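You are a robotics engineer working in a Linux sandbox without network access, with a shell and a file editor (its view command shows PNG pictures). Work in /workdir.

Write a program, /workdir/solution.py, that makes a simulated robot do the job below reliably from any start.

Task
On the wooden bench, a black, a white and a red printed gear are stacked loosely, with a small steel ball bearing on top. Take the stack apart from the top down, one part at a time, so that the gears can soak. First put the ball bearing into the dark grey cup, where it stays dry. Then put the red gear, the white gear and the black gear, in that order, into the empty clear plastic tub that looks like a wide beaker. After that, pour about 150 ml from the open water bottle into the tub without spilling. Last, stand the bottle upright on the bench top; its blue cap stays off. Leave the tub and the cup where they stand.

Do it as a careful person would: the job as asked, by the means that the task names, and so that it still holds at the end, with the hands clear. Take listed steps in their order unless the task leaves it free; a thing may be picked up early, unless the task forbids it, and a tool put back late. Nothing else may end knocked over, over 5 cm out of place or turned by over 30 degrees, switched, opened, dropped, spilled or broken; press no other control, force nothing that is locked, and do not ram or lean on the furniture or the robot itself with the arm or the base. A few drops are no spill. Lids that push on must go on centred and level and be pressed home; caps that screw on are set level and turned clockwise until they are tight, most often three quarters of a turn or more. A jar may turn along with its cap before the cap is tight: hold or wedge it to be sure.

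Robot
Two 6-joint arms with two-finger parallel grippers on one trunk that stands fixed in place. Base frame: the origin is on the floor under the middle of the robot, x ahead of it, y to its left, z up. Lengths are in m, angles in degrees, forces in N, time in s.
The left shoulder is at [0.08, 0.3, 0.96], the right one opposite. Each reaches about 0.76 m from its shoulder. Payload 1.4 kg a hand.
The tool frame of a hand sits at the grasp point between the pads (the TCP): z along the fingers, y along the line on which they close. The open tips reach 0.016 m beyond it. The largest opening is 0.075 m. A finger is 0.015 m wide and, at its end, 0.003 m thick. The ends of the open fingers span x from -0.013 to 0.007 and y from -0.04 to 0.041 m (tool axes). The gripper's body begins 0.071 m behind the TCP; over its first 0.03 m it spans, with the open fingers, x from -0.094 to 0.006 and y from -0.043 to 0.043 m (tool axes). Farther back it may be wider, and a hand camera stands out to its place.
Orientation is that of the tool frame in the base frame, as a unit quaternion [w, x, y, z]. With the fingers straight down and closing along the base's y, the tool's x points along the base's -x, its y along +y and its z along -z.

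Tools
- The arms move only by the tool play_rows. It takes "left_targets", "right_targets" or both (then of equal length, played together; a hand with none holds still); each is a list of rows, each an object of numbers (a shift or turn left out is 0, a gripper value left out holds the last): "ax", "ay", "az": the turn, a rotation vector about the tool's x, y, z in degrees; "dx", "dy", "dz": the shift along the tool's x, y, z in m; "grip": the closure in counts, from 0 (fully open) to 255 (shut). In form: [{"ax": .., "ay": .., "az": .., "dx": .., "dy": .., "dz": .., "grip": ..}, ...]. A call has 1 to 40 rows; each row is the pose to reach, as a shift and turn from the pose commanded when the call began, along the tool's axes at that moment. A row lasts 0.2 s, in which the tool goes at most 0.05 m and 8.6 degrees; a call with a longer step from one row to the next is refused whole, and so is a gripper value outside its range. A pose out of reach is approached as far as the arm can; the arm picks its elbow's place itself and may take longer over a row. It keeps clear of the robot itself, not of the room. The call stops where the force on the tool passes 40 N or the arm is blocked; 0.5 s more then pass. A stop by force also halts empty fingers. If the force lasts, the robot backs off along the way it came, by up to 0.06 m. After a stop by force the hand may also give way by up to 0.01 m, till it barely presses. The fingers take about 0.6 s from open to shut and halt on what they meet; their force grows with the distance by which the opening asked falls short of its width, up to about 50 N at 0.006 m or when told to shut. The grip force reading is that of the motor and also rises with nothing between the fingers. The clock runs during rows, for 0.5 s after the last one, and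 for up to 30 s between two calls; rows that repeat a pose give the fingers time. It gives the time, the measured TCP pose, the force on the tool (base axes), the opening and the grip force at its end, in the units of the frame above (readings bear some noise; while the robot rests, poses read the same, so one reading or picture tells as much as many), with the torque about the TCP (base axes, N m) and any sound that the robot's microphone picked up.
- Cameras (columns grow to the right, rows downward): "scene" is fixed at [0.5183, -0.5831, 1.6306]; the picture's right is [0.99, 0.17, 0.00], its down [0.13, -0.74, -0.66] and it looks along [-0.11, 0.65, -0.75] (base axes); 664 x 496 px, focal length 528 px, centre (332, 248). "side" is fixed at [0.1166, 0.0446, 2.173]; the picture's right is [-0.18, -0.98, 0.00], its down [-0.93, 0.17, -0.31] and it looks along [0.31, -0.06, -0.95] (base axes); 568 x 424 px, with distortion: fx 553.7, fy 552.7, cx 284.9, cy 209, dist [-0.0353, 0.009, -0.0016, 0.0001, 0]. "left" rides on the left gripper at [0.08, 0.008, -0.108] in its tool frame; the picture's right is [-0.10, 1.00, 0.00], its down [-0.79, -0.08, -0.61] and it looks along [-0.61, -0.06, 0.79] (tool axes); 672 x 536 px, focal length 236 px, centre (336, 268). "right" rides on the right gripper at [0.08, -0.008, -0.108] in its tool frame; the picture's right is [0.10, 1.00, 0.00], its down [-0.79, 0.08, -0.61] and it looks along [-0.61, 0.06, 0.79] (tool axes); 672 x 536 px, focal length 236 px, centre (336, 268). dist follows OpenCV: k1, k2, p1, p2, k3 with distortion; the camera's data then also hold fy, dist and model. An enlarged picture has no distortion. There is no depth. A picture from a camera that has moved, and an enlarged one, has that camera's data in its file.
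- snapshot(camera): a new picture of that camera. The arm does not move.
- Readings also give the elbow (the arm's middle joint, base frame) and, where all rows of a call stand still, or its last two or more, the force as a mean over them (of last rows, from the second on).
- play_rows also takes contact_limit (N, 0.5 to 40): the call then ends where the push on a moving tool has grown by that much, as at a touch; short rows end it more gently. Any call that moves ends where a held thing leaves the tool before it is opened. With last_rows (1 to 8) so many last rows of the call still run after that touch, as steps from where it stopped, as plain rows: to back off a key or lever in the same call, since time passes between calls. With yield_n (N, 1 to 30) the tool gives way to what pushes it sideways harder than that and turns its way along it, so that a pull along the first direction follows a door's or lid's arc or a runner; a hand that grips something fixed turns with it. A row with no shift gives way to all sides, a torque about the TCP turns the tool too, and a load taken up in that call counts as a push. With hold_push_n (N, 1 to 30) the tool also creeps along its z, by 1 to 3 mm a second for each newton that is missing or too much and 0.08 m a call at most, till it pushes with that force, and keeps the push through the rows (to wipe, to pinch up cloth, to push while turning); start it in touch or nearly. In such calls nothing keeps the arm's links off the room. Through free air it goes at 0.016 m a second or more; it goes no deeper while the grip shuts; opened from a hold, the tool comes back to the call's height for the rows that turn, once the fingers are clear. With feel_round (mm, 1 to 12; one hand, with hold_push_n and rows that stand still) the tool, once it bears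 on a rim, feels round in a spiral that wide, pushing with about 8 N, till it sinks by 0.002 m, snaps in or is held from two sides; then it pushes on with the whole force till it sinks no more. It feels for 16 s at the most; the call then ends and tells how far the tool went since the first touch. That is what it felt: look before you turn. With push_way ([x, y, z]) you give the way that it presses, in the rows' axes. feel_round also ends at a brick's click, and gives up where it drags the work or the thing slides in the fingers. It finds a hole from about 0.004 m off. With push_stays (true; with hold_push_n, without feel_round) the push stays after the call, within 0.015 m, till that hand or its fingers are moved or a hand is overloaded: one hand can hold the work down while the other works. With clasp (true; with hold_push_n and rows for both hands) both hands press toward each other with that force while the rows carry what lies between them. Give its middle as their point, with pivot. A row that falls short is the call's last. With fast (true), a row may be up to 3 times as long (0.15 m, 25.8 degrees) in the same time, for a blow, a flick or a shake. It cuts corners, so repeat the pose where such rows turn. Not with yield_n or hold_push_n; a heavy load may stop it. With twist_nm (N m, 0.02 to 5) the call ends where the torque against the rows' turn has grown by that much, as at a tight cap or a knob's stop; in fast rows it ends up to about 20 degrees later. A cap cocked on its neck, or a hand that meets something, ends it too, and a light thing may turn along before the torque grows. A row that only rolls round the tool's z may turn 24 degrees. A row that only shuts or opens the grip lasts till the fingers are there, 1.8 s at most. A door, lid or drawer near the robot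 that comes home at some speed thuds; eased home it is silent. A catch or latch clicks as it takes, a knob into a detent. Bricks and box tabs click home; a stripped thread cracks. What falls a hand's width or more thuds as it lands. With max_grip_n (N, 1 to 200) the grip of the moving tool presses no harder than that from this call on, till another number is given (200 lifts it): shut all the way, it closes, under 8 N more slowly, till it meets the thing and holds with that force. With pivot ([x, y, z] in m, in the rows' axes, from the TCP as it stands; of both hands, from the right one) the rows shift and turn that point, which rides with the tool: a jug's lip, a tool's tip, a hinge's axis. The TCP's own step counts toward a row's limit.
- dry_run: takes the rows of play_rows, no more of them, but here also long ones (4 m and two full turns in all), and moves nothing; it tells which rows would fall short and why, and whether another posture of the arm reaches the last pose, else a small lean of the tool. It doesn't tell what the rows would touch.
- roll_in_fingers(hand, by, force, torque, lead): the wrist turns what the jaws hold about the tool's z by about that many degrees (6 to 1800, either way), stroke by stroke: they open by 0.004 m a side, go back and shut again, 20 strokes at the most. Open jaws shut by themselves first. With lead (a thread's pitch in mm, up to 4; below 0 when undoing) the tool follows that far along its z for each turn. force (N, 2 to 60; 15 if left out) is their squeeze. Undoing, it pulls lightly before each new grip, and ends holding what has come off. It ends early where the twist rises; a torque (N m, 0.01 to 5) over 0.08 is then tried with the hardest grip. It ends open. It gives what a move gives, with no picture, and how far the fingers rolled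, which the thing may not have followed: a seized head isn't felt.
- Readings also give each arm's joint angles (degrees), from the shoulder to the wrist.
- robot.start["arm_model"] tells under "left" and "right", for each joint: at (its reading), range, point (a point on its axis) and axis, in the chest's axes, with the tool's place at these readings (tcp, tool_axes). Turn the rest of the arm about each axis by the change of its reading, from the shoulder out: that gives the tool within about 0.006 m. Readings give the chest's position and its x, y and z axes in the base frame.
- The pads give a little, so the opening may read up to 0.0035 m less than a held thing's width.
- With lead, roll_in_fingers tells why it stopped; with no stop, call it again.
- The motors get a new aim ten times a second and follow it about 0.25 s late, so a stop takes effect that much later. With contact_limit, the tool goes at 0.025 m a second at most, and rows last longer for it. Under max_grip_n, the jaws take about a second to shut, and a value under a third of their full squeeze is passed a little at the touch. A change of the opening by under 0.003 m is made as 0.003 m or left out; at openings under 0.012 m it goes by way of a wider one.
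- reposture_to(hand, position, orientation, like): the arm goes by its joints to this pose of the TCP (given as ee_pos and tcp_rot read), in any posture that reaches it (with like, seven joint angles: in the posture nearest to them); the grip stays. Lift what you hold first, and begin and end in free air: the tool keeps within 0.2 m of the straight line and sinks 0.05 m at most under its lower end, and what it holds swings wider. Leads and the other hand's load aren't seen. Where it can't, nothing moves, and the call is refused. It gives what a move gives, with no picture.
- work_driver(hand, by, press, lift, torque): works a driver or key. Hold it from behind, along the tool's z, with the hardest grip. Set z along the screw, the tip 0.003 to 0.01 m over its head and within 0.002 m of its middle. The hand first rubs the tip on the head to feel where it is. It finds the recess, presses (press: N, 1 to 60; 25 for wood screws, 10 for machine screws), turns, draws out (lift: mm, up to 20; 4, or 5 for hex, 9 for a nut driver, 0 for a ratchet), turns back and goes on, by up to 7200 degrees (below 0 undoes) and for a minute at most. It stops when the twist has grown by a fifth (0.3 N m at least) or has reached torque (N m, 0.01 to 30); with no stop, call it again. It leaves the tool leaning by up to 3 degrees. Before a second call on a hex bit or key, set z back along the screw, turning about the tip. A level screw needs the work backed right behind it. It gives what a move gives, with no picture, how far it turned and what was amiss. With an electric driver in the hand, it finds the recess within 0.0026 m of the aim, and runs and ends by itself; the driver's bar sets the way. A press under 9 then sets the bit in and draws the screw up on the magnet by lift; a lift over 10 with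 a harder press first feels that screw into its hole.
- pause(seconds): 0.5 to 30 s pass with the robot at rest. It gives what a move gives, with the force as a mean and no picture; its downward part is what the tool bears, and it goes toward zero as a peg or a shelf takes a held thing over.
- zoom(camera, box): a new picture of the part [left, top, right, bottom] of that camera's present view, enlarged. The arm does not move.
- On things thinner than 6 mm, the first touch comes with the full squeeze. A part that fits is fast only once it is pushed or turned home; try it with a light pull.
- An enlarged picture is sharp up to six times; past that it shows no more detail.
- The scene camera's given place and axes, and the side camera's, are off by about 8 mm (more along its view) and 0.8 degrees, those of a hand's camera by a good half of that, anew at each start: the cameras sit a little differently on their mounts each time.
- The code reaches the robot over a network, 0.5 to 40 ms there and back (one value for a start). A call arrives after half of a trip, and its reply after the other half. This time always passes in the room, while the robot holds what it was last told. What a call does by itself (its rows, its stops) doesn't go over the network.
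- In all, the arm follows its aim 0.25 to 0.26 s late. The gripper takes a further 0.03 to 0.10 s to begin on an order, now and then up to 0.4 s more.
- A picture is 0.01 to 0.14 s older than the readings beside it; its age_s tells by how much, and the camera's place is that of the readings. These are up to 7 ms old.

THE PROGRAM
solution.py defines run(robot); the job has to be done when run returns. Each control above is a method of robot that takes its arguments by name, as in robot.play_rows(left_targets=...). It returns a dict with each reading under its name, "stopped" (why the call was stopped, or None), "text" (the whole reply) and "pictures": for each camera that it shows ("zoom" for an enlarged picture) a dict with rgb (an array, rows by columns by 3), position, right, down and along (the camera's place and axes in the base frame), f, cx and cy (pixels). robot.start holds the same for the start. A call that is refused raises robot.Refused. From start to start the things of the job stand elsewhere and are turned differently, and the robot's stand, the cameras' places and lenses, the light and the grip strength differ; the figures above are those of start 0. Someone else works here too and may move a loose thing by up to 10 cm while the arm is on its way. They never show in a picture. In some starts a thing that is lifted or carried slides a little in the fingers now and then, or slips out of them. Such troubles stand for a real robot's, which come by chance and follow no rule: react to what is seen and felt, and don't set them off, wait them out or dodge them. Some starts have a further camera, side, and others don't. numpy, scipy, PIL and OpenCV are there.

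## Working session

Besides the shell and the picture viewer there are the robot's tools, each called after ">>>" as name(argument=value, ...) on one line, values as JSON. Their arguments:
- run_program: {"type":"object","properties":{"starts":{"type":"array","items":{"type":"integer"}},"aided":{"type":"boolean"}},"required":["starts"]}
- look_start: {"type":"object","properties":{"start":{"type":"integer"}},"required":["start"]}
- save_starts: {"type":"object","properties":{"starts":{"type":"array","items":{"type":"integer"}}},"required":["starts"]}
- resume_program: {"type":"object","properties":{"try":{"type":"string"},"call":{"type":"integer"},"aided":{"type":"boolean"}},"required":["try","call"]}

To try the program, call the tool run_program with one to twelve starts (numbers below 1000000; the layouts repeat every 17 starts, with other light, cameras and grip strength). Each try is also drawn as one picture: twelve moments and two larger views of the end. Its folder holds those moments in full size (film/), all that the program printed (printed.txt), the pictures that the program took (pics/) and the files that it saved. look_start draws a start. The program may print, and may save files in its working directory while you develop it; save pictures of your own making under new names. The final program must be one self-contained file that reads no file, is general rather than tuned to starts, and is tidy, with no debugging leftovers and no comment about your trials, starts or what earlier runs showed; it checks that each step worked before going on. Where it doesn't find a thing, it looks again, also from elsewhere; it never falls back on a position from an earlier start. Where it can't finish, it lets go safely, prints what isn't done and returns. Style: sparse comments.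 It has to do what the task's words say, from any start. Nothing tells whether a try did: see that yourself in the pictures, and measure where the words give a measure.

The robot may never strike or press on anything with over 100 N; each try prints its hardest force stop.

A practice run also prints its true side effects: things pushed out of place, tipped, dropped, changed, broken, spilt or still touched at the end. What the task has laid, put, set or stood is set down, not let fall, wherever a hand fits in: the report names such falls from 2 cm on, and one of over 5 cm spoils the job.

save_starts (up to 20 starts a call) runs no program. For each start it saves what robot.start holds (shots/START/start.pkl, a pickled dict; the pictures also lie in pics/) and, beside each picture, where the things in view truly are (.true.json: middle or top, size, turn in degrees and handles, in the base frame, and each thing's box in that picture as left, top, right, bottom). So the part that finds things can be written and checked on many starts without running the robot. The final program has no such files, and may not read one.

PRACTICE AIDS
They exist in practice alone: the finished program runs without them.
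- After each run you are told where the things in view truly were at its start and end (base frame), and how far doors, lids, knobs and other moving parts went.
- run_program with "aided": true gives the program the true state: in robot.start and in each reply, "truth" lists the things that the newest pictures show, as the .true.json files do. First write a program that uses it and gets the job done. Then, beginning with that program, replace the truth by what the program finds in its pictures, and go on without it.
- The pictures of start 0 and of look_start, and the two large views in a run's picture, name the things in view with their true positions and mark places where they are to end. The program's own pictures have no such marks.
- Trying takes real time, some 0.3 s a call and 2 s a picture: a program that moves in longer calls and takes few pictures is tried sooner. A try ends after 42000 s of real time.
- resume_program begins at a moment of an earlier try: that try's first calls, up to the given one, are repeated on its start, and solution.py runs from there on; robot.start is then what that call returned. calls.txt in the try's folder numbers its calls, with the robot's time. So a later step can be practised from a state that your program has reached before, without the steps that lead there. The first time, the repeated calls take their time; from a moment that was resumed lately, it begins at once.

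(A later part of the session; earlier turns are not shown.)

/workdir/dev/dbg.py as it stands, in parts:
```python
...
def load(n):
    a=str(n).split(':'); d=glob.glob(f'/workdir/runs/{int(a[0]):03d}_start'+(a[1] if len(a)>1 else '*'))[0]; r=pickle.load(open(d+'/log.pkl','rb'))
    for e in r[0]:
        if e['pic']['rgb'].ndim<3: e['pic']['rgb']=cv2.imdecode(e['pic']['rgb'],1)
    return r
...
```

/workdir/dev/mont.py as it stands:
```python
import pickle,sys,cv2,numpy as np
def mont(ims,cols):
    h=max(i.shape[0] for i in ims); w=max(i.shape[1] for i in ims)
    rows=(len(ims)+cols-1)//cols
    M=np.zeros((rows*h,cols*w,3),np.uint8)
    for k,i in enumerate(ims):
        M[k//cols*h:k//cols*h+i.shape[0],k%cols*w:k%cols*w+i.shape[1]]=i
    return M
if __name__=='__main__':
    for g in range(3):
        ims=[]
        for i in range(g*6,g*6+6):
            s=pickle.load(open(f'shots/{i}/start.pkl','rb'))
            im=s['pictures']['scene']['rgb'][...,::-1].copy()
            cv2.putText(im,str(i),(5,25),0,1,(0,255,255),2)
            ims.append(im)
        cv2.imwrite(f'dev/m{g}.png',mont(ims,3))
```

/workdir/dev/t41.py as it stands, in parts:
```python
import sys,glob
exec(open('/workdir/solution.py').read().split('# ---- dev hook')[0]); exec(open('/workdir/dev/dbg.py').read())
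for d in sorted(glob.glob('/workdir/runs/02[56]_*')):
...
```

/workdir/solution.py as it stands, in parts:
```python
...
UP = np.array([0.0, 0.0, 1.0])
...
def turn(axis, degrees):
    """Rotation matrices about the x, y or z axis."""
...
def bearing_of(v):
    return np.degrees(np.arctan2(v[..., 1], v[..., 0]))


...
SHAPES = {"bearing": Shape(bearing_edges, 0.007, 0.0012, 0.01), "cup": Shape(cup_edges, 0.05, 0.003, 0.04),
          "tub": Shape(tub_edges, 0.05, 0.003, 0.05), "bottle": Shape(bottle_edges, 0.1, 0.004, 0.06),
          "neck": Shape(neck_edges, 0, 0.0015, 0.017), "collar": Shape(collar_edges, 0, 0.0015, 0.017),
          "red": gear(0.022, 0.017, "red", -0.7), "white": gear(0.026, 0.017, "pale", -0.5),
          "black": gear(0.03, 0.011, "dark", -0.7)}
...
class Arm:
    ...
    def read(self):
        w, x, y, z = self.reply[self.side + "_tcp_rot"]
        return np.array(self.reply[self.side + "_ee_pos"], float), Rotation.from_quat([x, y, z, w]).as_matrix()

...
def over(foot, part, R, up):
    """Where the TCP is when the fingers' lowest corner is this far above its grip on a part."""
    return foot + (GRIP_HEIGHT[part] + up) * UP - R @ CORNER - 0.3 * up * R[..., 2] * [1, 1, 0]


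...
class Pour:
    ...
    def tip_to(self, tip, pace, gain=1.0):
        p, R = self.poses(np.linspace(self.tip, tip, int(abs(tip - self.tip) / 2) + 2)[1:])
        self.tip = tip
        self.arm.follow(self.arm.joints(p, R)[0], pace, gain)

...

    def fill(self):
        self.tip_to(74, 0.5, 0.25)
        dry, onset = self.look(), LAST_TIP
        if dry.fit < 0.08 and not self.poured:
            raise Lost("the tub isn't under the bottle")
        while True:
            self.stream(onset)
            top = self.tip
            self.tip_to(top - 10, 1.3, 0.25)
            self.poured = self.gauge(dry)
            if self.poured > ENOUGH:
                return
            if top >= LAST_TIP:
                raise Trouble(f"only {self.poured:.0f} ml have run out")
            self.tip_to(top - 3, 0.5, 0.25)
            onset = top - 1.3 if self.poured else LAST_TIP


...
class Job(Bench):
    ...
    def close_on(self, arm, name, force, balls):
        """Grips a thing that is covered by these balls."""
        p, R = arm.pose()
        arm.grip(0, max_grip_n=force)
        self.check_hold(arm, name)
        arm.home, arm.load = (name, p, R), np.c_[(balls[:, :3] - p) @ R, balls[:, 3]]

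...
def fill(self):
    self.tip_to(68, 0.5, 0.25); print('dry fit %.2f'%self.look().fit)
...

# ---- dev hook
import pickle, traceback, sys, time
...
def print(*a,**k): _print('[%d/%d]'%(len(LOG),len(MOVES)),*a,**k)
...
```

>>> run_program(starts=[200,201,202,203,204,205,206,207,208])

```text
start 200: the program ran to its end; ended at 397 s after 265 calls; force stops 0; side effects: none; picture: runs/027_start200/film.png
truly, at the start (base frame, m): ball bearing middle [0.59, 0.02, 0.907], turned -90.0 degrees; grey bead cup middle [0.631, 0.141, 0.888], turned -103.0 degrees; red printed gear middle [0.59, 0.02, 0.894], turned -90.0 degrees; clear soak tub middle [0.499, -0.09, 0.888], turned 7.0 degrees; white printed gear middle [0.59, 0.02, 0.874], turned -90.0 degrees; black printed gear middle [0.59, 0.02, 0.857], turned -90.0 degrees; distilled water bottle middle [0.664, -0.187, 0.944], turned 133.0 degrees; finishing bench top top [0.73, 0.16, 0.85], turned -90.0 degrees; lid middle [0.65, -0.33, 0.858], turned -90.0 degrees; support scrap middle [0.745, 0.173, 0.86], turned -97.0 degrees; tools drawer middle [0.673, 0.41, 0.652], slid to 0.0 (shut 0.0, open 0.38); sponge middle [0.78, 0.29, 0.866]; grey printed cover plate middle [0.78, -0.345, 0.86], turned 0.0 degrees; sanding block middle [0.79, -0.24, 0.865], turned -5.0 degrees; yellow scrap tray middle [0.775, 0.165, 0.87], turned 0.0 degrees; support scrap middle [0.775, 0.165, 0.86], turned -88.0 degrees
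truly, at the end (base frame, m): ball bearing middle [0.639, 0.14, 0.857], turned -79.0 degrees; grey bead cup middle [0.629, 0.143, 0.888], turned -104.0 degrees; red printed gear middle [0.507, -0.096, 0.864], turned -106.0 degrees; clear soak tub middle [0.498, -0.088, 0.888], turned 5.0 degrees; white printed gear middle [0.508, -0.099, 0.884], turned -109.0 degrees; black printed gear middle [0.505, -0.094, 0.901], turned -101.0 degrees; distilled water bottle middle [0.674, -0.186, 0.944], turned 133.0 degrees; finishing bench top top [0.73, 0.16, 0.85], turned -90.0 degrees; lid middle [0.65, -0.33, 0.858], turned -90.0 degrees
truly, parts that move: tools drawer slides from 0 (shut) to 380 (open) mm: 0 at the start, 0 to 0 on the way, 0 at the end; brass insert of the white block slides from 0 (shut) to 6 (open) mm: 0 at the start, 0 to 0 on the way, 0 at the end; brass insert of the green block slides from 0 (shut) to 6 (open) mm: 0 at the start, 0 to 0 on the way, 0 at the end; brass insert of the grey block slides from 0 (shut) to 6 (open) mm: 0 at the start, 0 to 0 on the way, 0 at the end; insert press switch turns from -35 (shut) to 35 (open) degrees: -35 at the start, -35 to -35 on the way, -35 at the end
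[40/33] bearing false ['0.08', '0.07', '0.08', '0.06', '0.06', '0.08', '0.07', '0.08', '0.06']
[61/61] red false ['0.05', '0.07', '0.00']
[83/86] white false ['0.19', '0.15', '0.20']
[105/110] black false ['0.19', '0.20', '0.18']
[123/131] dry fit 0.48
[124/141] Done, with about 0 ml poured.
[124/141] cpu 31 clock 397

start 201: the program ran to its end; ended at 229 s after 201 calls; force stops 0; side effects: none; picture: runs/027_start201/film.png
truly, at the start (base frame, m): ball bearing middle [0.59, 0.02, 0.907], turned -90.0 degrees; grey bead cup middle [0.506, 0.149, 0.888], turned -52.0 degrees; red printed gear middle [0.59, 0.02, 0.894], turned -90.0 degrees; clear soak tub middle [0.629, -0.094, 0.888], turned -122.0 degrees; white printed gear middle [0.59, 0.02, 0.874], turned -90.0 degrees; black printed gear middle [0.59, 0.02, 0.857], turned -90.0 degrees; distilled water bottle middle [0.591, -0.259, 0.944], turned -107.0 degrees; finishing bench top top [0.73, 0.16, 0.85], turned -90.0 degrees; lid middle [0.65, -0.33, 0.858], turned -90.0 degrees; white filament offcut middle [0.735, -0.41, 0.851], turned -110.0 degrees; support scrap middle [0.745, 0.173, 0.86], turned -97.0 degrees; tools drawer middle [0.673, 0.41, 0.652], slid to 0.0 (shut 0.0, open 0.38); sponge middle [0.78, 0.29, 0.866]; grey printed cover plate middle [0.78, -0.345, 0.86], turned 0.0 degrees; sanding block middle [0.79, -0.24, 0.865], turned -5.0 degrees; yellow scrap tray middle [0.775, 0.165, 0.87], turned 0.0 degrees
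truly, at the end (base frame, m): ball bearing middle [0.501, 0.151, 0.857], turned -82.0 degrees; grey bead cup middle [0.503, 0.151, 0.888], turned -51.0 degrees; red printed gear middle [0.629, 0.035, 0.873], turned -79.0 degrees; clear soak tub middle [0.629, -0.094, 0.888], turned -122.0 degrees; white printed gear middle [0.59, 0.02, 0.874], turned -90.0 degrees; black printed gear middle [0.59, 0.02, 0.857], turned -90.0 degrees; distilled water bottle middle [0.591, -0.259, 0.944], turned -107.0 degrees; finishing bench top top [0.73, 0.16, 0.85], turned -90.0 degrees; lid middle [0.65, -0.33, 0.858], turned -90.0 degrees
truly, parts that move: tools drawer slides from 0 (shut) to 380 (open) mm: 0 at the start, 0 to 0 on the way, 0 at the end; brass insert of the white block slides from 0 (shut) to 6 (open) mm: 0 at the start, 0 to 0 on the way, 0 at the end; brass insert of the green block slides from 0 (shut) to 6 (open) mm: 0 at the start, 0 to 0 on the way, 0 at the end; brass insert of the grey block slides from 0 (shut) to 6 (open) mm: 0 at the start, 0 to 0 on the way, 0 at the end; dryer dial turns from -35 (shut) to 35 (open) degrees: -35 at the start, -35 to -35 on the way, -35 at the end; dryer start key slides from 0 (shut) to 3 (open) mm: -0 at the start, -0 to -0 on the way, -0 at the end
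[36/30] bearing false ['0.12', '0.12', '0.09', '0.09', '0.06', '0.05', '0.12', '0.19', '0.09']
[44/45] the fingers don't hold the red
[68/55] the right camera doesn't see the red
[86/60] no way for the right arm
[105/65] the red isn't where it was expected
[122/70] the red isn't where it was expected
[130/71] no way for the right arm
[130/71] Not done: put the red gear into the tub; put the white gear into the tub; put the black gear into the tub; pour the water; stand the bottle upright
[130/71] cpu 28 clock 228

start 202: the program ran to its end; ended at 358 s after 226 calls; force stops 0; side effects: none; picture: runs/027_start202/film.png
truly, at the start (base frame, m): ball bearing middle [0.54, 0.02, 0.907], turned -90.0 degrees; grey bead cup middle [0.582, 0.138, 0.888], turned 76.0 degrees; red printed gear middle [0.54, 0.02, 0.894], turned -90.0 degrees; clear soak tub middle [0.575, -0.181, 0.888], turned 169.0 degrees; white printed gear middle [0.54, 0.02, 0.874], turned -90.0 degrees; black printed gear middle [0.54, 0.02, 0.857], turned -90.0 degrees; distilled water bottle middle [0.508, -0.308, 0.944], turned 20.0 degrees; finishing bench top top [0.68, 0.16, 0.85], turned -90.0 degrees; lid middle [0.6, -0.33, 0.858], turned -90.0 degrees; support scrap middle [0.695, 0.173, 0.86], turned -97.0 degrees; sponge middle [0.73, 0.29, 0.866]; tools drawer middle [0.623, 0.41, 0.652], slid to 0.0 (shut 0.0, open 0.38); yellow scrap tray middle [0.725, 0.165, 0.87], turned 0.0 degrees; support scrap middle [0.725, 0.165, 0.86], turned -88.0 degrees; support scrap middle [0.755, 0.157, 0.86], turned -79.0 degrees; kitchen scale tare button middle [0.714, 0.525, 0.869], slid to -0.0 (shut 0.0, open 0.002)
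truly, at the end (base frame, m): ball bearing middle [0.581, 0.138, 0.857], turned -77.0 degrees; grey bead cup middle [0.582, 0.138, 0.888], turned 76.0 degrees; red printed gear middle [0.589, -0.183, 0.864], turned -120.0 degrees; clear soak tub middle [0.575, -0.187, 0.888], turned 171.0 degrees; white printed gear middle [0.587, -0.184, 0.884], turned -120.0 degrees; black printed gear middle [0.584, -0.186, 0.901], turned -106.0 degrees; distilled water bottle middle [0.538, -0.308, 0.944], turned 16.0 degrees; finishing bench top top [0.68, 0.16, 0.85], turned -90.0 degrees; lid middle [0.6, -0.33, 0.858], turned -90.0 degrees
truly, parts that move: tools drawer slides from 0 (shut) to 380 (open) mm: 0 at the start, 0 to 0 on the way, 0 at the end; kitchen scale tare button slides from 0 (shut) to 2 (open) mm: -0 at the start, -0 to -0 on the way, -0 at the end; brass insert of the green block slides from 0 (shut) to 6 (open) mm: 0 at the start, 0 to 0 on the way, 0 at the end; brass insert of the grey block slides from 0 (shut) to 6 (open) mm: 0 at the start, 0 to 0 on the way, 0 at the end; brass insert of the white block slides from 0 (shut) to 6 (open) mm: 0 at the start, 0 to 0 on the way, 0 at the end
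[34/26] bearing false ['0.11', '0.17', '0.09', '0.11', '0.05', '0.08', '0.08', '0.16', '0.08']
[48/54] red false ['0.08']
[64/77] white false ['0.18', '0.14']
[81/103] black false ['0.00', '0.15', '0.15']
[94/121] dry fit 0.35
[95/131] Done, with about 0 ml poured.
[95/131] cpu 25 clock 358

start 203: the program ran to its end; ended at 364 s after 237 calls; force stops 0; side effects: none; picture: runs/027_start203/film.png
truly, at the start (base frame, m): ball bearing middle [0.59, 0.02, 0.907], turned -90.0 degrees; grey bead cup middle [0.572, 0.107, 0.888], turned -173.0 degrees; red printed gear middle [0.59, 0.02, 0.894], turned -90.0 degrees; clear soak tub middle [0.518, -0.144, 0.888], turned 104.0 degrees; white printed gear middle [0.59, 0.02, 0.874], turned -90.0 degrees; black printed gear middle [0.59, 0.02, 0.857], turned -90.0 degrees; distilled water bottle middle [0.66, -0.24, 0.944], turned 102.0 degrees; finishing bench top top [0.73, 0.16, 0.85], turned -90.0 degrees; lid middle [0.65, -0.33, 0.858], turned -90.0 degrees; support scrap middle [0.745, 0.173, 0.86], turned -97.0 degrees; tools drawer middle [0.673, 0.41, 0.652], slid to 0.0 (shut 0.0, open 0.38); sponge middle [0.78, 0.29, 0.866]; grey printed cover plate middle [0.78, -0.345, 0.86], turned 0.0 degrees; sanding block middle [0.79, -0.24, 0.865], turned -5.0 degrees; yellow scrap tray middle [0.775, 0.165, 0.87], turned 0.0 degrees; support scrap middle [0.775, 0.165, 0.86], turned -88.0 degrees
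truly, at the end (base frame, m): ball bearing middle [0.577, 0.107, 0.857], turned -105.0 degrees; grey bead cup middle [0.571, 0.108, 0.888], turned -173.0 degrees; red printed gear middle [0.533, -0.141, 0.864], turned -116.0 degrees; clear soak tub middle [0.517, -0.147, 0.888], turned 107.0 degrees; white printed gear middle [0.529, -0.144, 0.885], turned -116.0 degrees; black printed gear middle [0.505, -0.154, 0.892], turned -110.0 degrees; distilled water bottle middle [0.668, -0.24, 0.944], turned 102.0 degrees; finishing bench top top [0.73, 0.16, 0.85], turned -90.0 degrees; lid middle [0.65, -0.33, 0.858], turned -90.0 degrees
truly, parts that move: tools drawer slides from 0 (shut) to 380 (open) mm: 0 at the start, 0 to 0 on the way, 0 at the end; brass insert of the white block slides from 0 (shut) to 6 (open) mm: 0 at the start, 0 to 0 on the way, 0 at the end; brass insert of the green block slides from 0 (shut) to 6 (open) mm: 0 at the start, 0 to 0 on the way, 0 at the end; brass insert of the grey block slides from 0 (shut) to 6 (open) mm: 0 at the start, 0 to 0 on the way, 0 at the end; insert press switch turns from -35 (shut) to 35 (open) degrees: -35 at the start, -35 to -35 on the way, -35 at the end
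[34/28] bearing false ['0.10', '0.10', '0.09', '0.05', '0.06', '0.04', '0.21', '0.21', '0.09']
[50/51] red false ['0.09', '0.00', '0.09']
[67/79] white false ['0.20', '0.20', '0.17']
[88/106] black false ['0.18', '0.17', '0.18']
[101/125] dry fit 0.43
[102/135] Done, with about 0 ml poured.
[102/135] cpu 26 clock 364

start 204: the program ran to its end; ended at 356 s after 226 calls; force stops 0; side effects: none; picture: runs/027_start204/film.png
truly, at the start (base frame, m): ball bearing middle [0.54, -0.03, 0.907], turned -90.0 degrees; grey bead cup middle [0.502, 0.136, 0.888], turned -101.0 degrees; red printed gear middle [0.54, -0.03, 0.894], turned -90.0 degrees; clear soak tub middle [0.488, -0.242, 0.888], turned 26.0 degrees; white printed gear middle [0.54, -0.03, 0.874], turned -90.0 degrees; black printed gear middle [0.54, -0.03, 0.857], turned -90.0 degrees; distilled water bottle middle [0.635, -0.195, 0.944], turned -22.0 degrees; finishing bench top top [0.68, 0.11, 0.85], turned -90.0 degrees; lid middle [0.6, -0.38, 0.858], turned -90.0 degrees; tools drawer middle [0.623, 0.36, 0.652], slid to 0.0 (shut 0.0, open 0.38); sponge middle [0.73, 0.24, 0.866]; support scrap middle [0.695, 0.123, 0.86], turned -97.0 degrees; kitchen scale tare button middle [0.714, 0.475, 0.869], slid to -0.0 (shut 0.0, open 0.002); yellow scrap tray middle [0.725, 0.115, 0.87], turned 0.0 degrees; support scrap middle [0.725, 0.115, 0.86], turned -88.0 degrees; support scrap middle [0.755, 0.107, 0.86], turned -79.0 degrees
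truly, at the end (base frame, m): ball bearing middle [0.502, 0.135, 0.857], turned -79.0 degrees; grey bead cup middle [0.504, 0.134, 0.888], turned -102.0 degrees; red printed gear middle [0.504, -0.241, 0.864], turned -111.0 degrees; clear soak tub middle [0.49, -0.244, 0.888], turned 27.0 degrees; white printed gear middle [0.501, -0.242, 0.884], turned -112.0 degrees; black printed gear middle [0.501, -0.244, 0.901], turned -116.0 degrees; distilled water bottle middle [0.655, -0.198, 0.944], turned -22.0 degrees; finishing bench top top [0.68, 0.11, 0.85], turned -90.0 degrees; lid middle [0.6, -0.38, 0.858], turned -90.0 degrees; white filament offcut middle [0.685, -0.46, 0.851], turned -110.0 degrees
truly, parts that move: tools drawer slides from 0 (shut) to 380 (open) mm: 0 at the start, 0 to 0 on the way, 0 at the end; kitchen scale tare button slides from 0 (shut) to 2 (open) mm: -0 at the start, -0 to -0 on the way, -0 at the end; brass insert of the grey block slides from 0 (shut) to 6 (open) mm: 0 at the start, 0 to 0 on the way, 0 at the end; brass insert of the green block slides from 0 (shut) to 6 (open) mm: 0 at the start, 0 to 0 on the way, 0 at the end; brass insert of the white block slides from 0 (shut) to 6 (open) mm: 0 at the start, 0 to 0 on the way, 0 at the end; insert press switch turns from -35 (shut) to 35 (open) degrees: -35 at the start, -35 to -35 on the way, -35 at the end
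[34/29] bearing false ['0.08', '0.08', '0.08', '0.09', '0.14', '0.04', '0.07', '0.08', '0.08']
[49/55] red false ['0.08', '0.07']
[66/79] white false ['0.20', '0.19', '0.16']
[81/102] black false ['0.00']
[94/121] dry fit 0.40
[95/131] Done, with about 0 ml poured.
[95/131] cpu 23 clock 356

start 205: the program ran to its end; ended at 337 s after 230 calls; force stops 0; side effects: none; picture: runs/027_start205/film.png
truly, at the start (base frame, m): ball bearing middle [0.54, 0.07, 0.907], turned -90.0 degrees; grey bead cup middle [0.506, 0.191, 0.888], turned 105.0 degrees; red printed gear middle [0.54, 0.07, 0.894], turned -90.0 degrees; clear soak tub middle [0.442, -0.042, 0.888], turned -91.0 degrees; white printed gear middle [0.54, 0.07, 0.874], turned -90.0 degrees; black printed gear middle [0.54, 0.07, 0.857], turned -90.0 degrees; distilled water bottle middle [0.504, -0.189, 0.944], turned 80.0 degrees; finishing bench top top [0.68, 0.21, 0.85], turned -90.0 degrees; lid middle [0.6, -0.28, 0.858], turned -90.0 degrees; support scrap middle [0.695, 0.223, 0.86], turned -97.0 degrees; sponge middle [0.73, 0.34, 0.866]; grey printed cover plate middle [0.73, -0.295, 0.86], turned 0.0 degrees; yellow scrap tray middle [0.725, 0.215, 0.87], turned 0.0 degrees; support scrap middle [0.725, 0.215, 0.86], turned -88.0 degrees; pliers middle [0.718, -0.452, 0.858], turned -82.0 degrees; tools drawer middle [0.623, 0.46, 0.652], slid to 0.0 (shut 0.0, open 0.38)
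truly, at the end (base frame, m): ball bearing middle [0.525, 0.189, 0.857], turned -70.0 degrees; grey bead cup middle [0.508, 0.192, 0.888], turned 105.0 degrees; red printed gear middle [0.453, -0.05, 0.864], turned -99.0 degrees; clear soak tub middle [0.445, -0.046, 0.888], turned -90.0 degrees; white printed gear middle [0.458, -0.053, 0.884], turned -100.0 degrees; black printed gear middle [0.454, -0.053, 0.901], turned -91.0 degrees; distilled water bottle middle [0.525, -0.181, 0.944], turned 80.0 degrees; finishing bench top top [0.68, 0.21, 0.85], turned -90.0 degrees; lid middle [0.6, -0.28, 0.858], turned -90.0 degrees; pliers middle [0.718, -0.452, 0.858], turned -82.0 degrees
truly, parts that move: tools drawer slides from 0 (shut) to 380 (open) mm: 0 at the start, 0 to 0 on the way, 0 at the end; brass insert of the grey block slides from 0 (shut) to 6 (open) mm: 0 at the start, 0 to 0 on the way, 0 at the end; dryer dial turns from -35 (shut) to 35 (open) degrees: -35 at the start, -35 to -35 on the way, -35 at the end; brass insert of the green block slides from 0 (shut) to 6 (open) mm: 0 at the start, 0 to 0 on the way, 0 at the end; brass insert of the white block slides from 0 (shut) to 6 (open) mm: 0 at the start, 0 to 0 on the way, 0 at the end
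[36/25] bearing false ['0.11', '0.11', '0.08', '0.07', '0.05', '0.08', '0.11', '0.16', '0.11']
[52/53] red false ['0.00', '0.10', '0.12']
[69/76] white false ['0.20', '0.14', '0.14']
[90/96] black false ['0.18', '0.22', '0.17']
[103/115] dry fit 0.41
[104/126] Done, with about 0 ml poured.
[104/126] cpu 24 clock 337

start 206: the program ran to its end; ended at 337 s after 224 calls; force stops 0; side effects: none; picture: runs/027_start206/film.png
truly, at the start (base frame, m): ball bearing middle [0.54, 0.02, 0.907], turned -90.0 degrees; grey bead cup middle [0.513, 0.23, 0.888], turned -148.0 degrees; red printed gear middle [0.54, 0.02, 0.894], turned -90.0 degrees; clear soak tub middle [0.478, -0.169, 0.888], turned -103.0 degrees; white printed gear middle [0.54, 0.02, 0.874], turned -90.0 degrees; black printed gear middle [0.54, 0.02, 0.857], turned -90.0 degrees; distilled water bottle middle [0.588, -0.179, 0.944], turned 171.0 degrees; finishing bench top top [0.68, 0.16, 0.85], turned -90.0 degrees; lid middle [0.6, -0.33, 0.858], turned -90.0 degrees; support scrap middle [0.695, 0.173, 0.86], turned -97.0 degrees; sponge middle [0.73, 0.29, 0.866]; grey printed cover plate middle [0.73, -0.345, 0.86], turned 0.0 degrees; tools drawer middle [0.623, 0.41, 0.652], slid to 0.0 (shut 0.0, open 0.38); sanding block middle [0.74, -0.24, 0.865], turned -5.0 degrees; yellow scrap tray middle [0.725, 0.165, 0.87], turned 0.0 degrees; support scrap middle [0.725, 0.165, 0.86], turned -88.0 degrees
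truly, at the end (base frame, m): ball bearing middle [0.507, 0.233, 0.857], turned -85.0 degrees; grey bead cup middle [0.514, 0.232, 0.888], turned -152.0 degrees; red printed gear middle [0.488, -0.166, 0.864], turned -107.0 degrees; clear soak tub middle [0.475, -0.174, 0.888], turned -103.0 degrees; white printed gear middle [0.486, -0.17, 0.884], turned -107.0 degrees; black printed gear middle [0.486, -0.17, 0.901], turned -107.0 degrees; distilled water bottle middle [0.604, -0.162, 0.944], turned 176.0 degrees; finishing bench top top [0.68, 0.16, 0.85], turned -90.0 degrees; lid middle [0.6, -0.33, 0.858], turned -90.0 degrees
truly, parts that move: tools drawer slides from 0 (shut) to 380 (open) mm: 0 at the start, 0 to 0 on the way, 0 at the end; dryer dial turns from -35 (shut) to 35 (open) degrees: -35 at the start, -35 to -35 on the way, -35 at the end; brass insert of the white block slides from 0 (shut) to 6 (open) mm: 0 at the start, 0 to 0 on the way, 0 at the end; brass insert of the green block slides from 0 (shut) to 6 (open) mm: 0 at the start, 0 to 0 on the way, 0 at the end; brass insert of the grey block slides from 0 (shut) to 6 (open) mm: 0 at the start, 0 to 0 on the way, 0 at the end; insert press switch turns from -35 (shut) to 35 (open) degrees: -35 at the start, -35 to -35 on the way, -35 at the end
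[34/28] bearing false ['0.08', '0.20', '0.08', '0.09', '0.05', '0.08', '0.08', '0.19', '0.06']
[50/49] red false ['0.13', '0.13', '0.11']
[66/74] white false ['0.17', '0.18']
[83/98] black false ['0.16', '0.23', '0.16']
[96/117] dry fit 0.44
[97/127] Done, with about 0 ml poured.
[97/127] cpu 24 clock 337

start 207: the program ran to its end; ended at 361 s after 242 calls; force stops 0; side effects: none; picture: runs/027_start207/film.png
truly, at the start (base frame, m): ball bearing middle [0.54, 0.07, 0.907], turned -90.0 degrees; grey bead cup middle [0.58, 0.168, 0.888], turned 17.0 degrees; red printed gear middle [0.54, 0.07, 0.894], turned -90.0 degrees; clear soak tub middle [0.472, -0.036, 0.888], turned 179.0 degrees; white printed gear middle [0.54, 0.07, 0.874], turned -90.0 degrees; black printed gear middle [0.54, 0.07, 0.857], turned -90.0 degrees; distilled water bottle middle [0.534, -0.18, 0.944], turned -135.0 degrees; finishing bench top top [0.68, 0.21, 0.85], turned -90.0 degrees; lid middle [0.6, -0.28, 0.858], turned -90.0 degrees; support scrap middle [0.695, 0.223, 0.86], turned -97.0 degrees; grey printed cover plate middle [0.73, -0.295, 0.86], turned 0.0 degrees; sponge middle [0.73, 0.34, 0.866]; yellow scrap tray middle [0.725, 0.215, 0.87], turned 0.0 degrees; support scrap middle [0.725, 0.215, 0.86], turned -88.0 degrees; pliers middle [0.718, -0.452, 0.858], turned -82.0 degrees; sanding block middle [0.74, -0.19, 0.865], turned -5.0 degrees
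truly, at the end (base frame, m): ball bearing middle [0.581, 0.167, 0.857], turned -77.0 degrees; grey bead cup middle [0.581, 0.168, 0.888], turned 18.0 degrees; red printed gear middle [0.48, -0.042, 0.864], turned -102.0 degrees; clear soak tub middle [0.471, -0.037, 0.888], turned -179.0 degrees; white printed gear middle [0.48, -0.044, 0.884], turned -104.0 degrees; black printed gear middle [0.477, -0.043, 0.901], turned -106.0 degrees; distilled water bottle middle [0.538, -0.178, 0.944], turned -135.0 degrees; finishing bench top top [0.68, 0.21, 0.85], turned -90.0 degrees; lid middle [0.6, -0.28, 0.858], turned -90.0 degrees
truly, parts that move: dryer dial turns from -35 (shut) to 35 (open) degrees: -35 at the start, -35 to -35 on the way, -35 at the end; brass insert of the white block slides from 0 (shut) to 6 (open) mm: 0 at the start, 0 to 0 on the way, 0 at the end; brass insert of the green block slides from 0 (shut) to 6 (open) mm: 0 at the start, 0 to 0 on the way, 0 at the end; brass insert of the grey block slides from 0 (shut) to 6 (open) mm: 0 at the start, 0 to 0 on the way, 0 at the end; insert press switch turns from -35 (shut) to 35 (open) degrees: -35 at the start, -35 to -35 on the way, -35 at the end
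[38/28] bearing false ['0.09', '0.15', '0.09', '0.08', '0.08', '0.10', '0.08', '0.15', '0.08']
[53/68] red false ['0.13', '0.13']
[69/91] white false ['0.18', '0.19']
[86/113] black false ['0.39', '0.16', '0.38']
[99/131] dry fit 0.49
[100/142] Done, with about 0 ml poured.
[100/142] cpu 26 clock 361

start 208: the program ran to its end; ended at 351 s after 227 calls; force stops 0; side effects: none; picture: runs/027_start208/film.png
truly, at the start (base frame, m): ball bearing middle [0.59, 0.02, 0.907], turned -90.0 degrees; grey bead cup middle [0.555, 0.173, 0.888], turned 23.0 degrees; red printed gear middle [0.59, 0.02, 0.894], turned -90.0 degrees; clear soak tub middle [0.566, -0.102, 0.888], turned -158.0 degrees; white printed gear middle [0.59, 0.02, 0.874], turned -90.0 degrees; black printed gear middle [0.59, 0.02, 0.857], turned -90.0 degrees; distilled water bottle middle [0.575, -0.241, 0.944], turned -128.0 degrees; finishing bench top top [0.73, 0.16, 0.85], turned -90.0 degrees; lid middle [0.65, -0.33, 0.858], turned -90.0 degrees; support scrap middle [0.745, 0.173, 0.86], turned -97.0 degrees; tools drawer middle [0.673, 0.41, 0.652], slid to 0.0 (shut 0.0, open 0.38); sponge middle [0.78, 0.29, 0.866]; grey printed cover plate middle [0.78, -0.345, 0.86], turned 0.0 degrees; sanding block middle [0.79, -0.24, 0.865], turned -5.0 degrees; yellow scrap tray middle [0.775, 0.165, 0.87], turned 0.0 degrees; support scrap middle [0.775, 0.165, 0.86], turned -88.0 degrees
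truly, at the end (base frame, m): ball bearing middle [0.558, 0.174, 0.857], turned -76.0 degrees; grey bead cup middle [0.555, 0.175, 0.888], turned 21.0 degrees; red printed gear middle [0.567, -0.097, 0.864], turned -114.0 degrees; clear soak tub middle [0.564, -0.102, 0.888], turned -158.0 degrees; white printed gear middle [0.566, -0.102, 0.884], turned -30.0 degrees; black printed gear middle [0.576, -0.096, 0.901], turned -70.0 degrees; distilled water bottle middle [0.586, -0.241, 0.944], turned -128.0 degrees; finishing bench top top [0.73, 0.16, 0.85], turned -90.0 degrees; lid middle [0.65, -0.33, 0.858], turned -90.0 degrees
truly, parts that move: tools drawer slides from 0 (shut) to 380 (open) mm: 0 at the start, 0 to 0 on the way, 0 at the end; brass insert of the white block slides from 0 (shut) to 6 (open) mm: 0 at the start, 0 to 0 on the way, 0 at the end; brass insert of the green block slides from 0 (shut) to 6 (open) mm: 0 at the start, 0 to 0 on the way, 0 at the end; brass insert of the grey block slides from 0 (shut) to 6 (open) mm: 0 at the start, 0 to 0 on the way, 0 at the end; insert press switch turns from -35 (shut) to 35 (open) degrees: -35 at the start, -35 to -35 on the way, -35 at the end
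[34/27] bearing false ['0.09', '0.06', '0.06', '0.04', '0.06', '0.04', '0.09', '0.19', '0.06']
[50/49] red false ['0.15', '0.08', '0.08']
[67/75] white false ['0.21', '0.16', '0.13']
[84/102] black false ['0.19', '0.20', '0.17']
[97/119] dry fit 0.48
[98/129] Done, with about 0 ml poured.
[98/129] cpu 24 clock 351
```

```bash
cd /workdir/dev; python3 lm.py 27:201 34 131; cat mv.py; python3 mv.py 27:201 30 72
```

```text
| 34 s:hunt bearing - | 35 s:dev_false bearing 9(17) | 36 s:find cup 41(16) | 37 s:find tub 46(16) | 38 s:find bottle 48(11) | 39 s:find red 38(16) | 40 r:take red 47(9) 48 49 47 | 44 s:find cup 41(15) | 45 s:find tub 47(17) | 46 s:find bottle 48(11) | 47 s:find red 14(18) | 48 s:hunt red - | 49 s:find red 12(9) 13(14) 11 | 52 l:find red 6(48) | 53 l:hunt red - | 54 l:find red 14(35) 14(47) 14(19) 23(59) | 58 l:hunt red - | 59 l:find red 20(43) 20(54) 33(7) | 62 s:survey white 58(6) 8(78) | 64 s:survey black 31 4(8) | 66 r:take red 31(16) 30(41) | 68 s:find cup 41(15) | 69 s:find tub 46(16) | 70 s:find bottle 48(11) | 71 s:find red 11(25) | 72 s:hunt red - | 73 s:find red 11(9) 11 13(9) | 76 l:find red 13(35) | 77 l:hunt red - | 78 l:find red 12(65) 12(55) 13(154) 14(34) | 82 l:hunt red - | 83 l:find red 17(121) 14(15) 12(61) | 86 s:find cup 41(15) | 87 s:find tub 46(15) | 88 s:find bottle 48(11) | 89 s:find red 11(28) | 90 s:hunt red - | 91 s:find red 13(9) 12 13(12) | 94 l:find red 13(83) | 95 l:hunt red - | 96 l:find red 13(65) 12(55) 12(45) 28(13) | 100 s:survey white 57(6) 12(45) | 102 s:survey black 32 4(10) | 104 r:take red 31(70) | 105 s:find cup 41(16) | 106 s:find tub 47(13) | 107 s:find bottle 48(11) | 108 s:find red 8(23) | 109 s:hunt red - | 110 s:find red 12 14 13(12) | 113 l:find red 2(37) | 114 l:hunt red - | 115 l:find red 18 31(127) |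 117 s:survey white 57(7) 3(18) | 119 s:survey black 31 1(12) | 121 r:take red 21(76) | 122 s:find cup 40(15) | 123 s:find tub 46(15) | 124 s:find bottle 48(11) | 125 s:find red 7(34) | 126 s:hunt red - | 127 s:find red 13(12) 13(9) 11(11) import sys,pickle,glob,numpy as np
exec(open('/workdir/dev/k.py').read()); exec(open('/workdir/dev/dbg.py').read())
np.set_printoptions(precision=3,suppress=True,linewidth=220)
L,M=load(sys.argv[1])[:2]; a,b=(int(sys.argv[2]),int(sys.argv[3])) if len(sys.argv)>2 else (0,999)
for i,(name,kw,r,tag) in enumerate(M):
    if not a<=i<b: continue
    h='left' if 'left_targets' in kw else 'right'; rows=kw.get(h+'_targets',[])
    t=r['text'].split('\n')[0][:230] if len(sys.argv)>4 else ''
    print(i,tag,h[0],len(rows),'t%.0f'%r['clock'],np.array(r[h+'_ee_pos']),np.array(r[h+'_joint angles']).round(0),np.array(r[h+'_ft_force']).round(0),r[h+'_gripper_width'],r['stopped'] or '',t)
30 take red r 1 t83 [ 0.279 -0.4    1.002] [-26. -16.   0. 113.  63.  85. -14.] [ 1. -1.  1.] 0.0678  
31 take red r 25 t89 [0.567 0.02  0.973] [33. 51.  0. 41. 46. 94.  4.] [-12.  -9.  -3.] 0.0678  
32 take red r 11 t92 [0.58  0.023 0.946] [32. 55.  0. 39. 44. 93.  4.] [7. 4. 2.] 0.0678  
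33 take red r 11 t95 [0.58  0.024 0.96 ] [32. 54.  0. 38. 45. 93.  4.] [-2. -2. -1.] 0.0678  
34 take red r 10 t97 [0.578 0.023 0.959] [32. 54.  0. 39. 45. 93.  5.] [3. 2. 1.] 0.0678  
35 take red r 12 t100 [0.581 0.02  0.926] [32. 54.  0. 46. 38. 92.  5.] [-0. -0. -1.] 0.0678  
36 take red r 11 t103 [0.582 0.022 0.931] [32. 54.  0. 45. 39. 92.  4.] [6. 3. 1.] 0.0678  
37 take red r 10 t106 [0.583 0.022 0.941] [32. 53.  0. 44. 40. 92.  5.] [-8. -5. -2.] 0.0678  
38 take red r 12 t109 [0.582 0.02  0.917] [32. 53.  0. 49. 35. 92.  4.] [-10.  -6.  -4.] 0.0678  
39 take red r 10 t111 [0.584 0.021 0.915] [32. 54.  0. 47. 36. 92.  4.] [-1.  0. -2.] 0.0678  
40 take red r 10 t114 [0.585 0.022 0.923] [32. 54.  0. 47. 37. 92.  4.] [-2. -2. -0.] 0.0678  
41 take red r 10 t116 [0.584 0.02  0.917] [32. 54.  0. 48. 36. 92.  4.] [5. 2. 1.] 0.0678  
42 take red r 10 t119 [0.581 0.021 0.922] [32. 53.  0. 49. 36. 92.  5.] [-4. -4. -0.] 0.0678  
43 take red r 10 t122 [0.584 0.02  0.922] [32. 53.  0. 49. 36. 92.  5.] [2. 1. 1.] 0.0678  
44 take red r 1 t126 [0.584 0.021 0.921] [32. 53.  0. 48. 36. 92.  5.] [1. 1. 1.] 0.0  
45 park  r 6 t128 [0.571 0.016 0.982] [32. 53.  0. 35. 50. 92.  5.] [-13.  -9.  -4.] 0.0  
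46 park  r 24 t134 [ 0.28  -0.402  1.002] [-26. -15.   0. 112.  63.  84. -15.] [1. 0. 0.] 0.0  
47 find red l 18 t139 [0.431 0.092 1.134] [30. 18.  0. 53. 71. 91.  2.] [-4.  3. -4.] 0.024  
48 find red l 6 t142 [0.353 0.017 1.141] [ 54.  16.   0.  56.  75. 124.  41.] [ 4. -5.  4.] 0.024  
49 park black l 20 t147 [0.28  0.399 0.998] [-25. -15.   0. 114.  62.  85. -14.] [ 1. -1.  0.] 0.024  
50 take red r 1 t149 [ 0.28  -0.401  1.002] [-26. -15.   0. 113.  63.  84. -15.] [-1. -0.  0.] 0.0682  
51 take red r 29 t156 [0.605 0.042 0.981] [32. 53.  0. 40. 34. 90.  0.] [-11.  -7.  -3.] 0.0682  
52 take red r 14 t159 [0.621 0.029 0.937] [28. 55.  0. 47. 26. 83.  3.] [4. 1. 0.] 0.0682  
53 take red r 10 t162 [0.621 0.029 0.943] [28. 55.  0. 46. 27. 83.  3.] [-3. -2.  0.] 0.0682  
54 take red r 10 t164 [0.62  0.028 0.937] [28. 55.  0. 47. 26. 83.  2.] [-5. -2. -1.] 0.0682  
55 park  r 3 t165 [0.616 0.024 0.964] [28. 54.  0. 43. 32. 82.  3.] [-0.  0. -3.] 0.0682  
56 park  r 25 t171 [ 0.281 -0.402  1.005] [-26. -16.   0. 112.  63.  85. -15.] [ 4. -1.  3.] 0.0682  
57 find red l 18 t177 [0.466 0.111 1.136] [25. 25.  0. 41. 75. 91.  2.] [-6.  4. -6.] 0.024  
58 find red l 3 t179 [0.419 0.108 1.156] [30. 12.  0. 57. 70. 98.  9.] [ 4. -1.  4.] 0.024  
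59 park red l 17 t183 [0.278 0.399 0.999] [-25. -16.   0. 114.  62.  85. -14.] [-0. -2. -1.] 0.024  
60 find red l 18 t189 [0.468 0.107 1.132] [26. 25.  0. 42. 74. 92.  2.] [-0.  1. -0.] 0.024  
61 find red l 5 t191 [0.377 0.078 1.123] [ 43.  -1.   0.  84.  53. 116.  25.] [ 4. -3.  4.] 0.024  
62 park black l 17 t195 [0.281 0.4   1.   ] [-25. -15.   0. 113.  62.  85. -14.] [ 3. -0.  3.] 0.024  
63 take red r 1 t196 [ 0.28  -0.402  1.005] [-26. -16.   0. 112.  63.  85. -15.] [ 2. -1.  1.] 0.0682  
64 take red r 28 t203 [0.601 0.029 0.97 ] [ 29.  54.   0.  40.  38.  76. -12.] [1. 0. 1.] 0.0682  
65 park  r 25 t209 [ 0.282 -0.401  1.006] [-26. -14.   0. 111.  65.  84. -15.] [ 4. -1.  4.] 0.0682  
66 find red l 18 t214 [0.531 0.129 1.084] [20. 34.  0. 42. 67. 92.  2.] [-8.  2. -6.] 0.024  
67 park black l 18 t219 [0.281 0.4   1.   ] [-26. -16.   0. 113.  62.  84. -15.] [ 3. -0.  3.] 0.024  
68 take red r 1 t220 [ 0.281 -0.401  1.006] [-26. -14.   0. 111.  65.  84. -15.] [ 2. -1.  2.] 0.0682  
69 take red r 14 t224 [ 0.568 -0.498  0.969] [-21.  33.   0.  71.  33.  90.  -0.] [-6.  3. -1.] 0.0682  
70 park  r 14 t228 [ 0.281 -0.401  1.002] [-25. -16.   0. 113.  62.  85. -14.] [-1.  0. -1.] 0.0682  
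```

```bash
cd /workdir/dev; python3 lm.py 27:201 4 0.5 40+ 41+ 42+ 43+ 47+ 48 59+ 66+ 67+ 96+ 104+ 121+; python3 mv.py 27:201 44 45 1
```

```text
44 take red r 1 t126 [0.584 0.021 0.921] [32. 53.  0. 48. 36. 92.  5.] [1. 1. 1.] 0.0  clock: 126.3
```

View /workdir/dev/a.png

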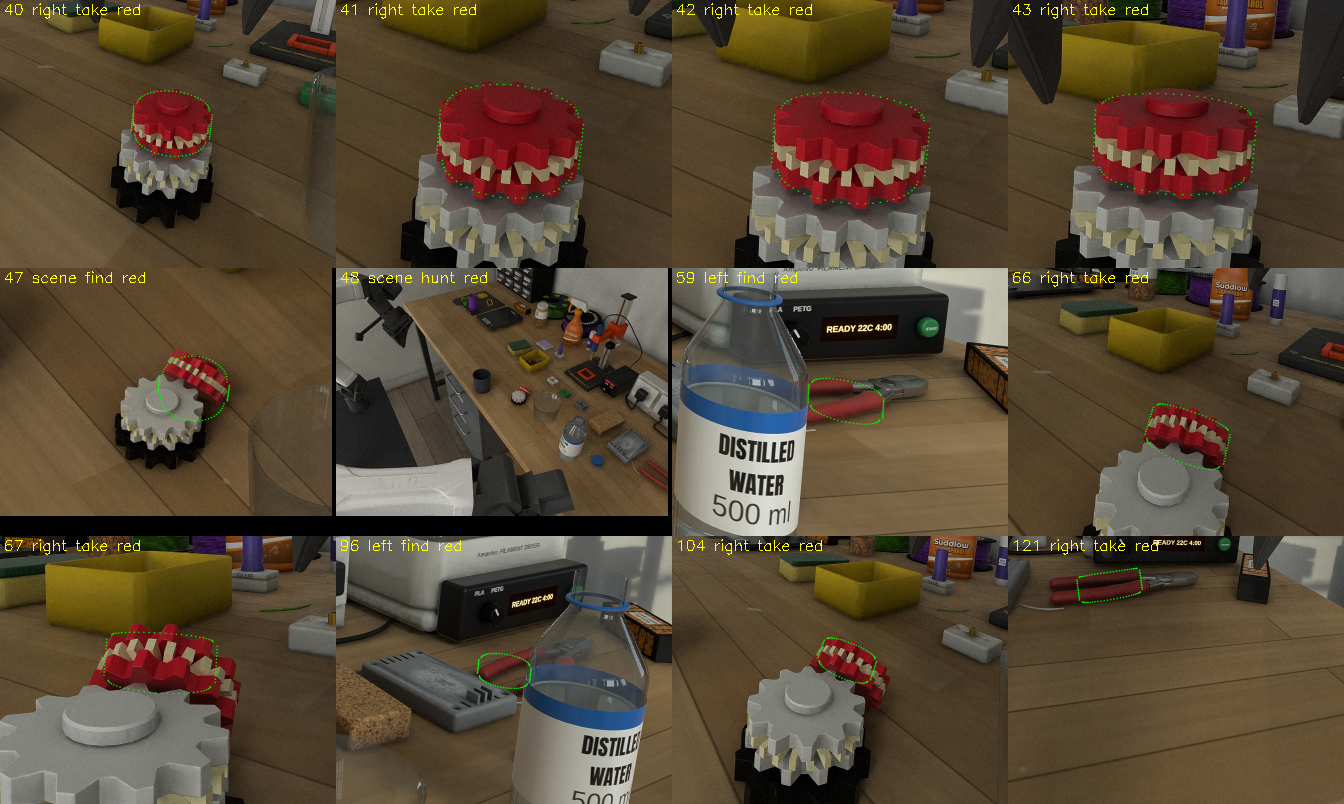

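```bash
cd /workdir/dev; cat > t42.py <<'E'
import sys,glob
exec(open('/workdir/solution.py').read().split('def fill(self):\n    self.tip_to(68')[0].split('# ---- dev hook')[0]); exec(open('/workdir/dev/dbg.py').read())
np.set_printoptions(precision=0,suppress=True,linewidth=200)
def pose(r,h):
    w,x,y,z=r[h+'_tcp_rot']; return np.array(r[h+'_ee_pos']),Rotation.from_quat([x,y,z,w]).as_matrix()
for d in sorted(glob.glob('/workdir/runs/%03d_*'%int(sys.argv[1]))):
    r=d.split('/')[-1].replace('_start',':'); L,M,S=pickle.load(open(d+'/log.pkl','rb')); out=[]
    for k,(name,kw,rep,tag) in enumerate(M):
        if tag.startswith('take ') and kw.get('max_grip_n')==20:
            h='left' if 'left_targets' in kw else 'right'; part=tag.split()[1]
            pics=[e for e in L if e['tag']==tag and e['read']['clock']<rep['clock'] and e.get('fits')][-4:]
            e=pics[-1]; p,R=pose(M[k-1][2],h); F=turn(2,bearing_of(R[:,2])); f=e['fits'][0]
            foot=f[2]+SHAPES[part].middle*(f[3][:,2]-UP)
            n=sum(1 for m in M[:k] if m[3]==tag and m[2]['clock']>e['read']['clock'])
            out.append('%s%s t%.0f e%.0f %s n%d w%.1f'%(part[:3],h[0],np.degrees(np.arccos(-R[2,2])),rep[h+'_joint angles'][3],(p-over(foot,part,R,0))@F*1000,n,1000*rep[h+'_gripper_width']))
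    print(r,' | '.join(out))
E
for r in 27 26 25; do python3 t42.py $r; done
```

```text
027:200 beal t43 e57 [ 1.  1. -0.] n8 w20.8 | redl t43 e56 [ 2. -0.  6.] n3 w42.4 | whil t40 e55 [ 0. -1.  3.] n3 w51.0 | blal t40 e59 [ 0. -1.  0.] n0 w59.0
027:201 beal t40 e51 [ 1.  0. -0.] n7 w20.8 | redr t43 e48 [-0. -1.  3.] n3 w0.0
027:202 beal t35 e60 [1. 0. 0.] n6 w20.9 | redr t37 e56 [-1. -0. -0.] n3 w41.8 | whir t35 e52 [ 0. -0.  0.] n0 w49.9 | blar t38 e64 [1. 0. 0.] n3 w58.6
027:203 beal t47 e66 [ 0. -0.  0.] n6 w21.1 | redr t43 e46 [0. 0. 0.] n1 w41.5 | whir t43 e50 [ 1. -1.  2.] n3 w49.3 | blar t45 e60 [ 1. -1.  3.] n3 w58.3
027:204 beal t39 e57 [ 1.  1. -0.] n6 w21.0 | redr t35 e66 [-1. -0. -3.] n3 w43.0 | whir t35 e69 [-1.  1. -0.] n1 w51.0 | blar t37 e78 [-0.  0. -1.] n1 w59.0
027:205 beal t32 e64 [ 1. -1. -0.] n1 w21.0 | redl t30 e61 [ 0. -1.  1.] n2 w43.0 | whil t35 e75 [ 1.  0. -1.] n1 w51.0 | blal t37 e82 [ 1. -0.  0.] n0 w58.7
027:206 beal t36 e64 [ 0. -1. -1.] n6 w21.0 | redr t35 e53 [ 0.  0. -1.] n1 w43.0 | whir t38 e64 [1. 0. 1.] n3 w51.0 | blar t40 e72 [ 0. -1.  0.] n2 w59.0
027:207 beal t28 e57 [ 0. -0. -1.] n0 w20.8 | redl t30 e64 [ 2. -0.  2.] n3 w42.7 | whil t35 e78 [-0. -0.  0.] n2 w50.7 | blal t37 e85 [ 1. -1.  0.] n2 w57.9
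027:208 beal t45 e65 [1. 0. 0.] n4 w20.8 | redr t42 e49 [ 1.  0. -0.] n0 w42.7 | whir t47 e46 [ 0. -0.  1.] n3 w50.8 | blar t45 e52 [1. 1. 1.] n3 w59.1
026:101 beal t47 e67 [-0. -1. -1.] n2 w20.8 | redr t43 e48 [ 0. -1.  2.] n3 w41.6 | whir t45 e59 [ 0.  1. -2.] n3 w50.2 | blar t48 e68 [ 1.  0. -0.] n0 w58.3
026:72 beal t43 e60 [-0.  1. -1.] n6 w20.8 | redr t43 e47 [-0. -1.  1.] n3 w41.6 | whir t47 e50 [-0.  0. -2.] n3 w50.8 | blar t45 e47 [-0.  1. -0.] n0 w58.8
026:86 beal t32 e65 [ 1. -1.  0.] n0 w20.9 | redl t30 e60 [-0. -1.  1.] n3 w42.9 | whil t35 e75 [ 2. -1.  1.] n3 w50.8 | blal t37 e80 [ 0. -1.  1.] n3 w58.3
026:98 beal t43 e57 [ 0. -0.  1.] n7 w20.8 | redl t40 e52 [0. 0. 0.] n1 w42.9 | whil t40 e55 [ 1. -1.  2.] n3 w51.0 | blal t40 e59 [ 0. -0.  1.] n2 w59.0
025:101 
025:68 beal t40 e59 [ 1. -1.  0.] n2 w20.9 | redr t30 e54 [-0.  0. -2.] n3 w43.0 | whir t32 e64 [ 0. -1. -1.] n0 w51.0 | blar t35 e72 [-1.  0.  2.] n3 w59.1
025:72 beal t43 e60 [ 0. -1. -1.] n3 w20.8 | redr t43 e48 [ 0. -0. -1.] n3 w41.6 | whir t47 e51 [-0. -0. -0.] n3 w50.6 | blar t45 e52 [0. 1. 1.] n0 w58.8
025:82 beal t37 e41 [0. 1. 0.] n3 w20.8 | redr t43 e48 [ 1.  1. -0.] n0 w42.9 | whir t42 e51 [ 0.  1. -2.] n3 w50.5 | blar t42 e50 [-1.  1.  3.] n3 w22.8 | blar t42 e49 [-0.  2. -1.] n3 w58.1
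025:86 beal t33 e66 [ 3. -1. -1.] n3 w20.9 | redl t30 e61 [ 0.  0. -1.] n1 w42.9 | whil t32 e70 [-1.  0. -4.] n3 w51.0 | blal t35 e76 [ 1. -1.  1.] n2 w58.5
025:98 beal t43 e58 [ 1. -1. -0.] n0 w20.8 | beal t45 e63 [ 1. -1.  0.] n1 w20.8 | redl t40 e51 [ 2. -0.  1.] n3 w42.9 | whil t40 e56 [-1. -1. -1.] n2 w51.2 | blal t38 e52 [ 1. -0.  4.] n3 w59.0 | blar t43 e47 [ 1. -0.  4.] n3 w57.7
```

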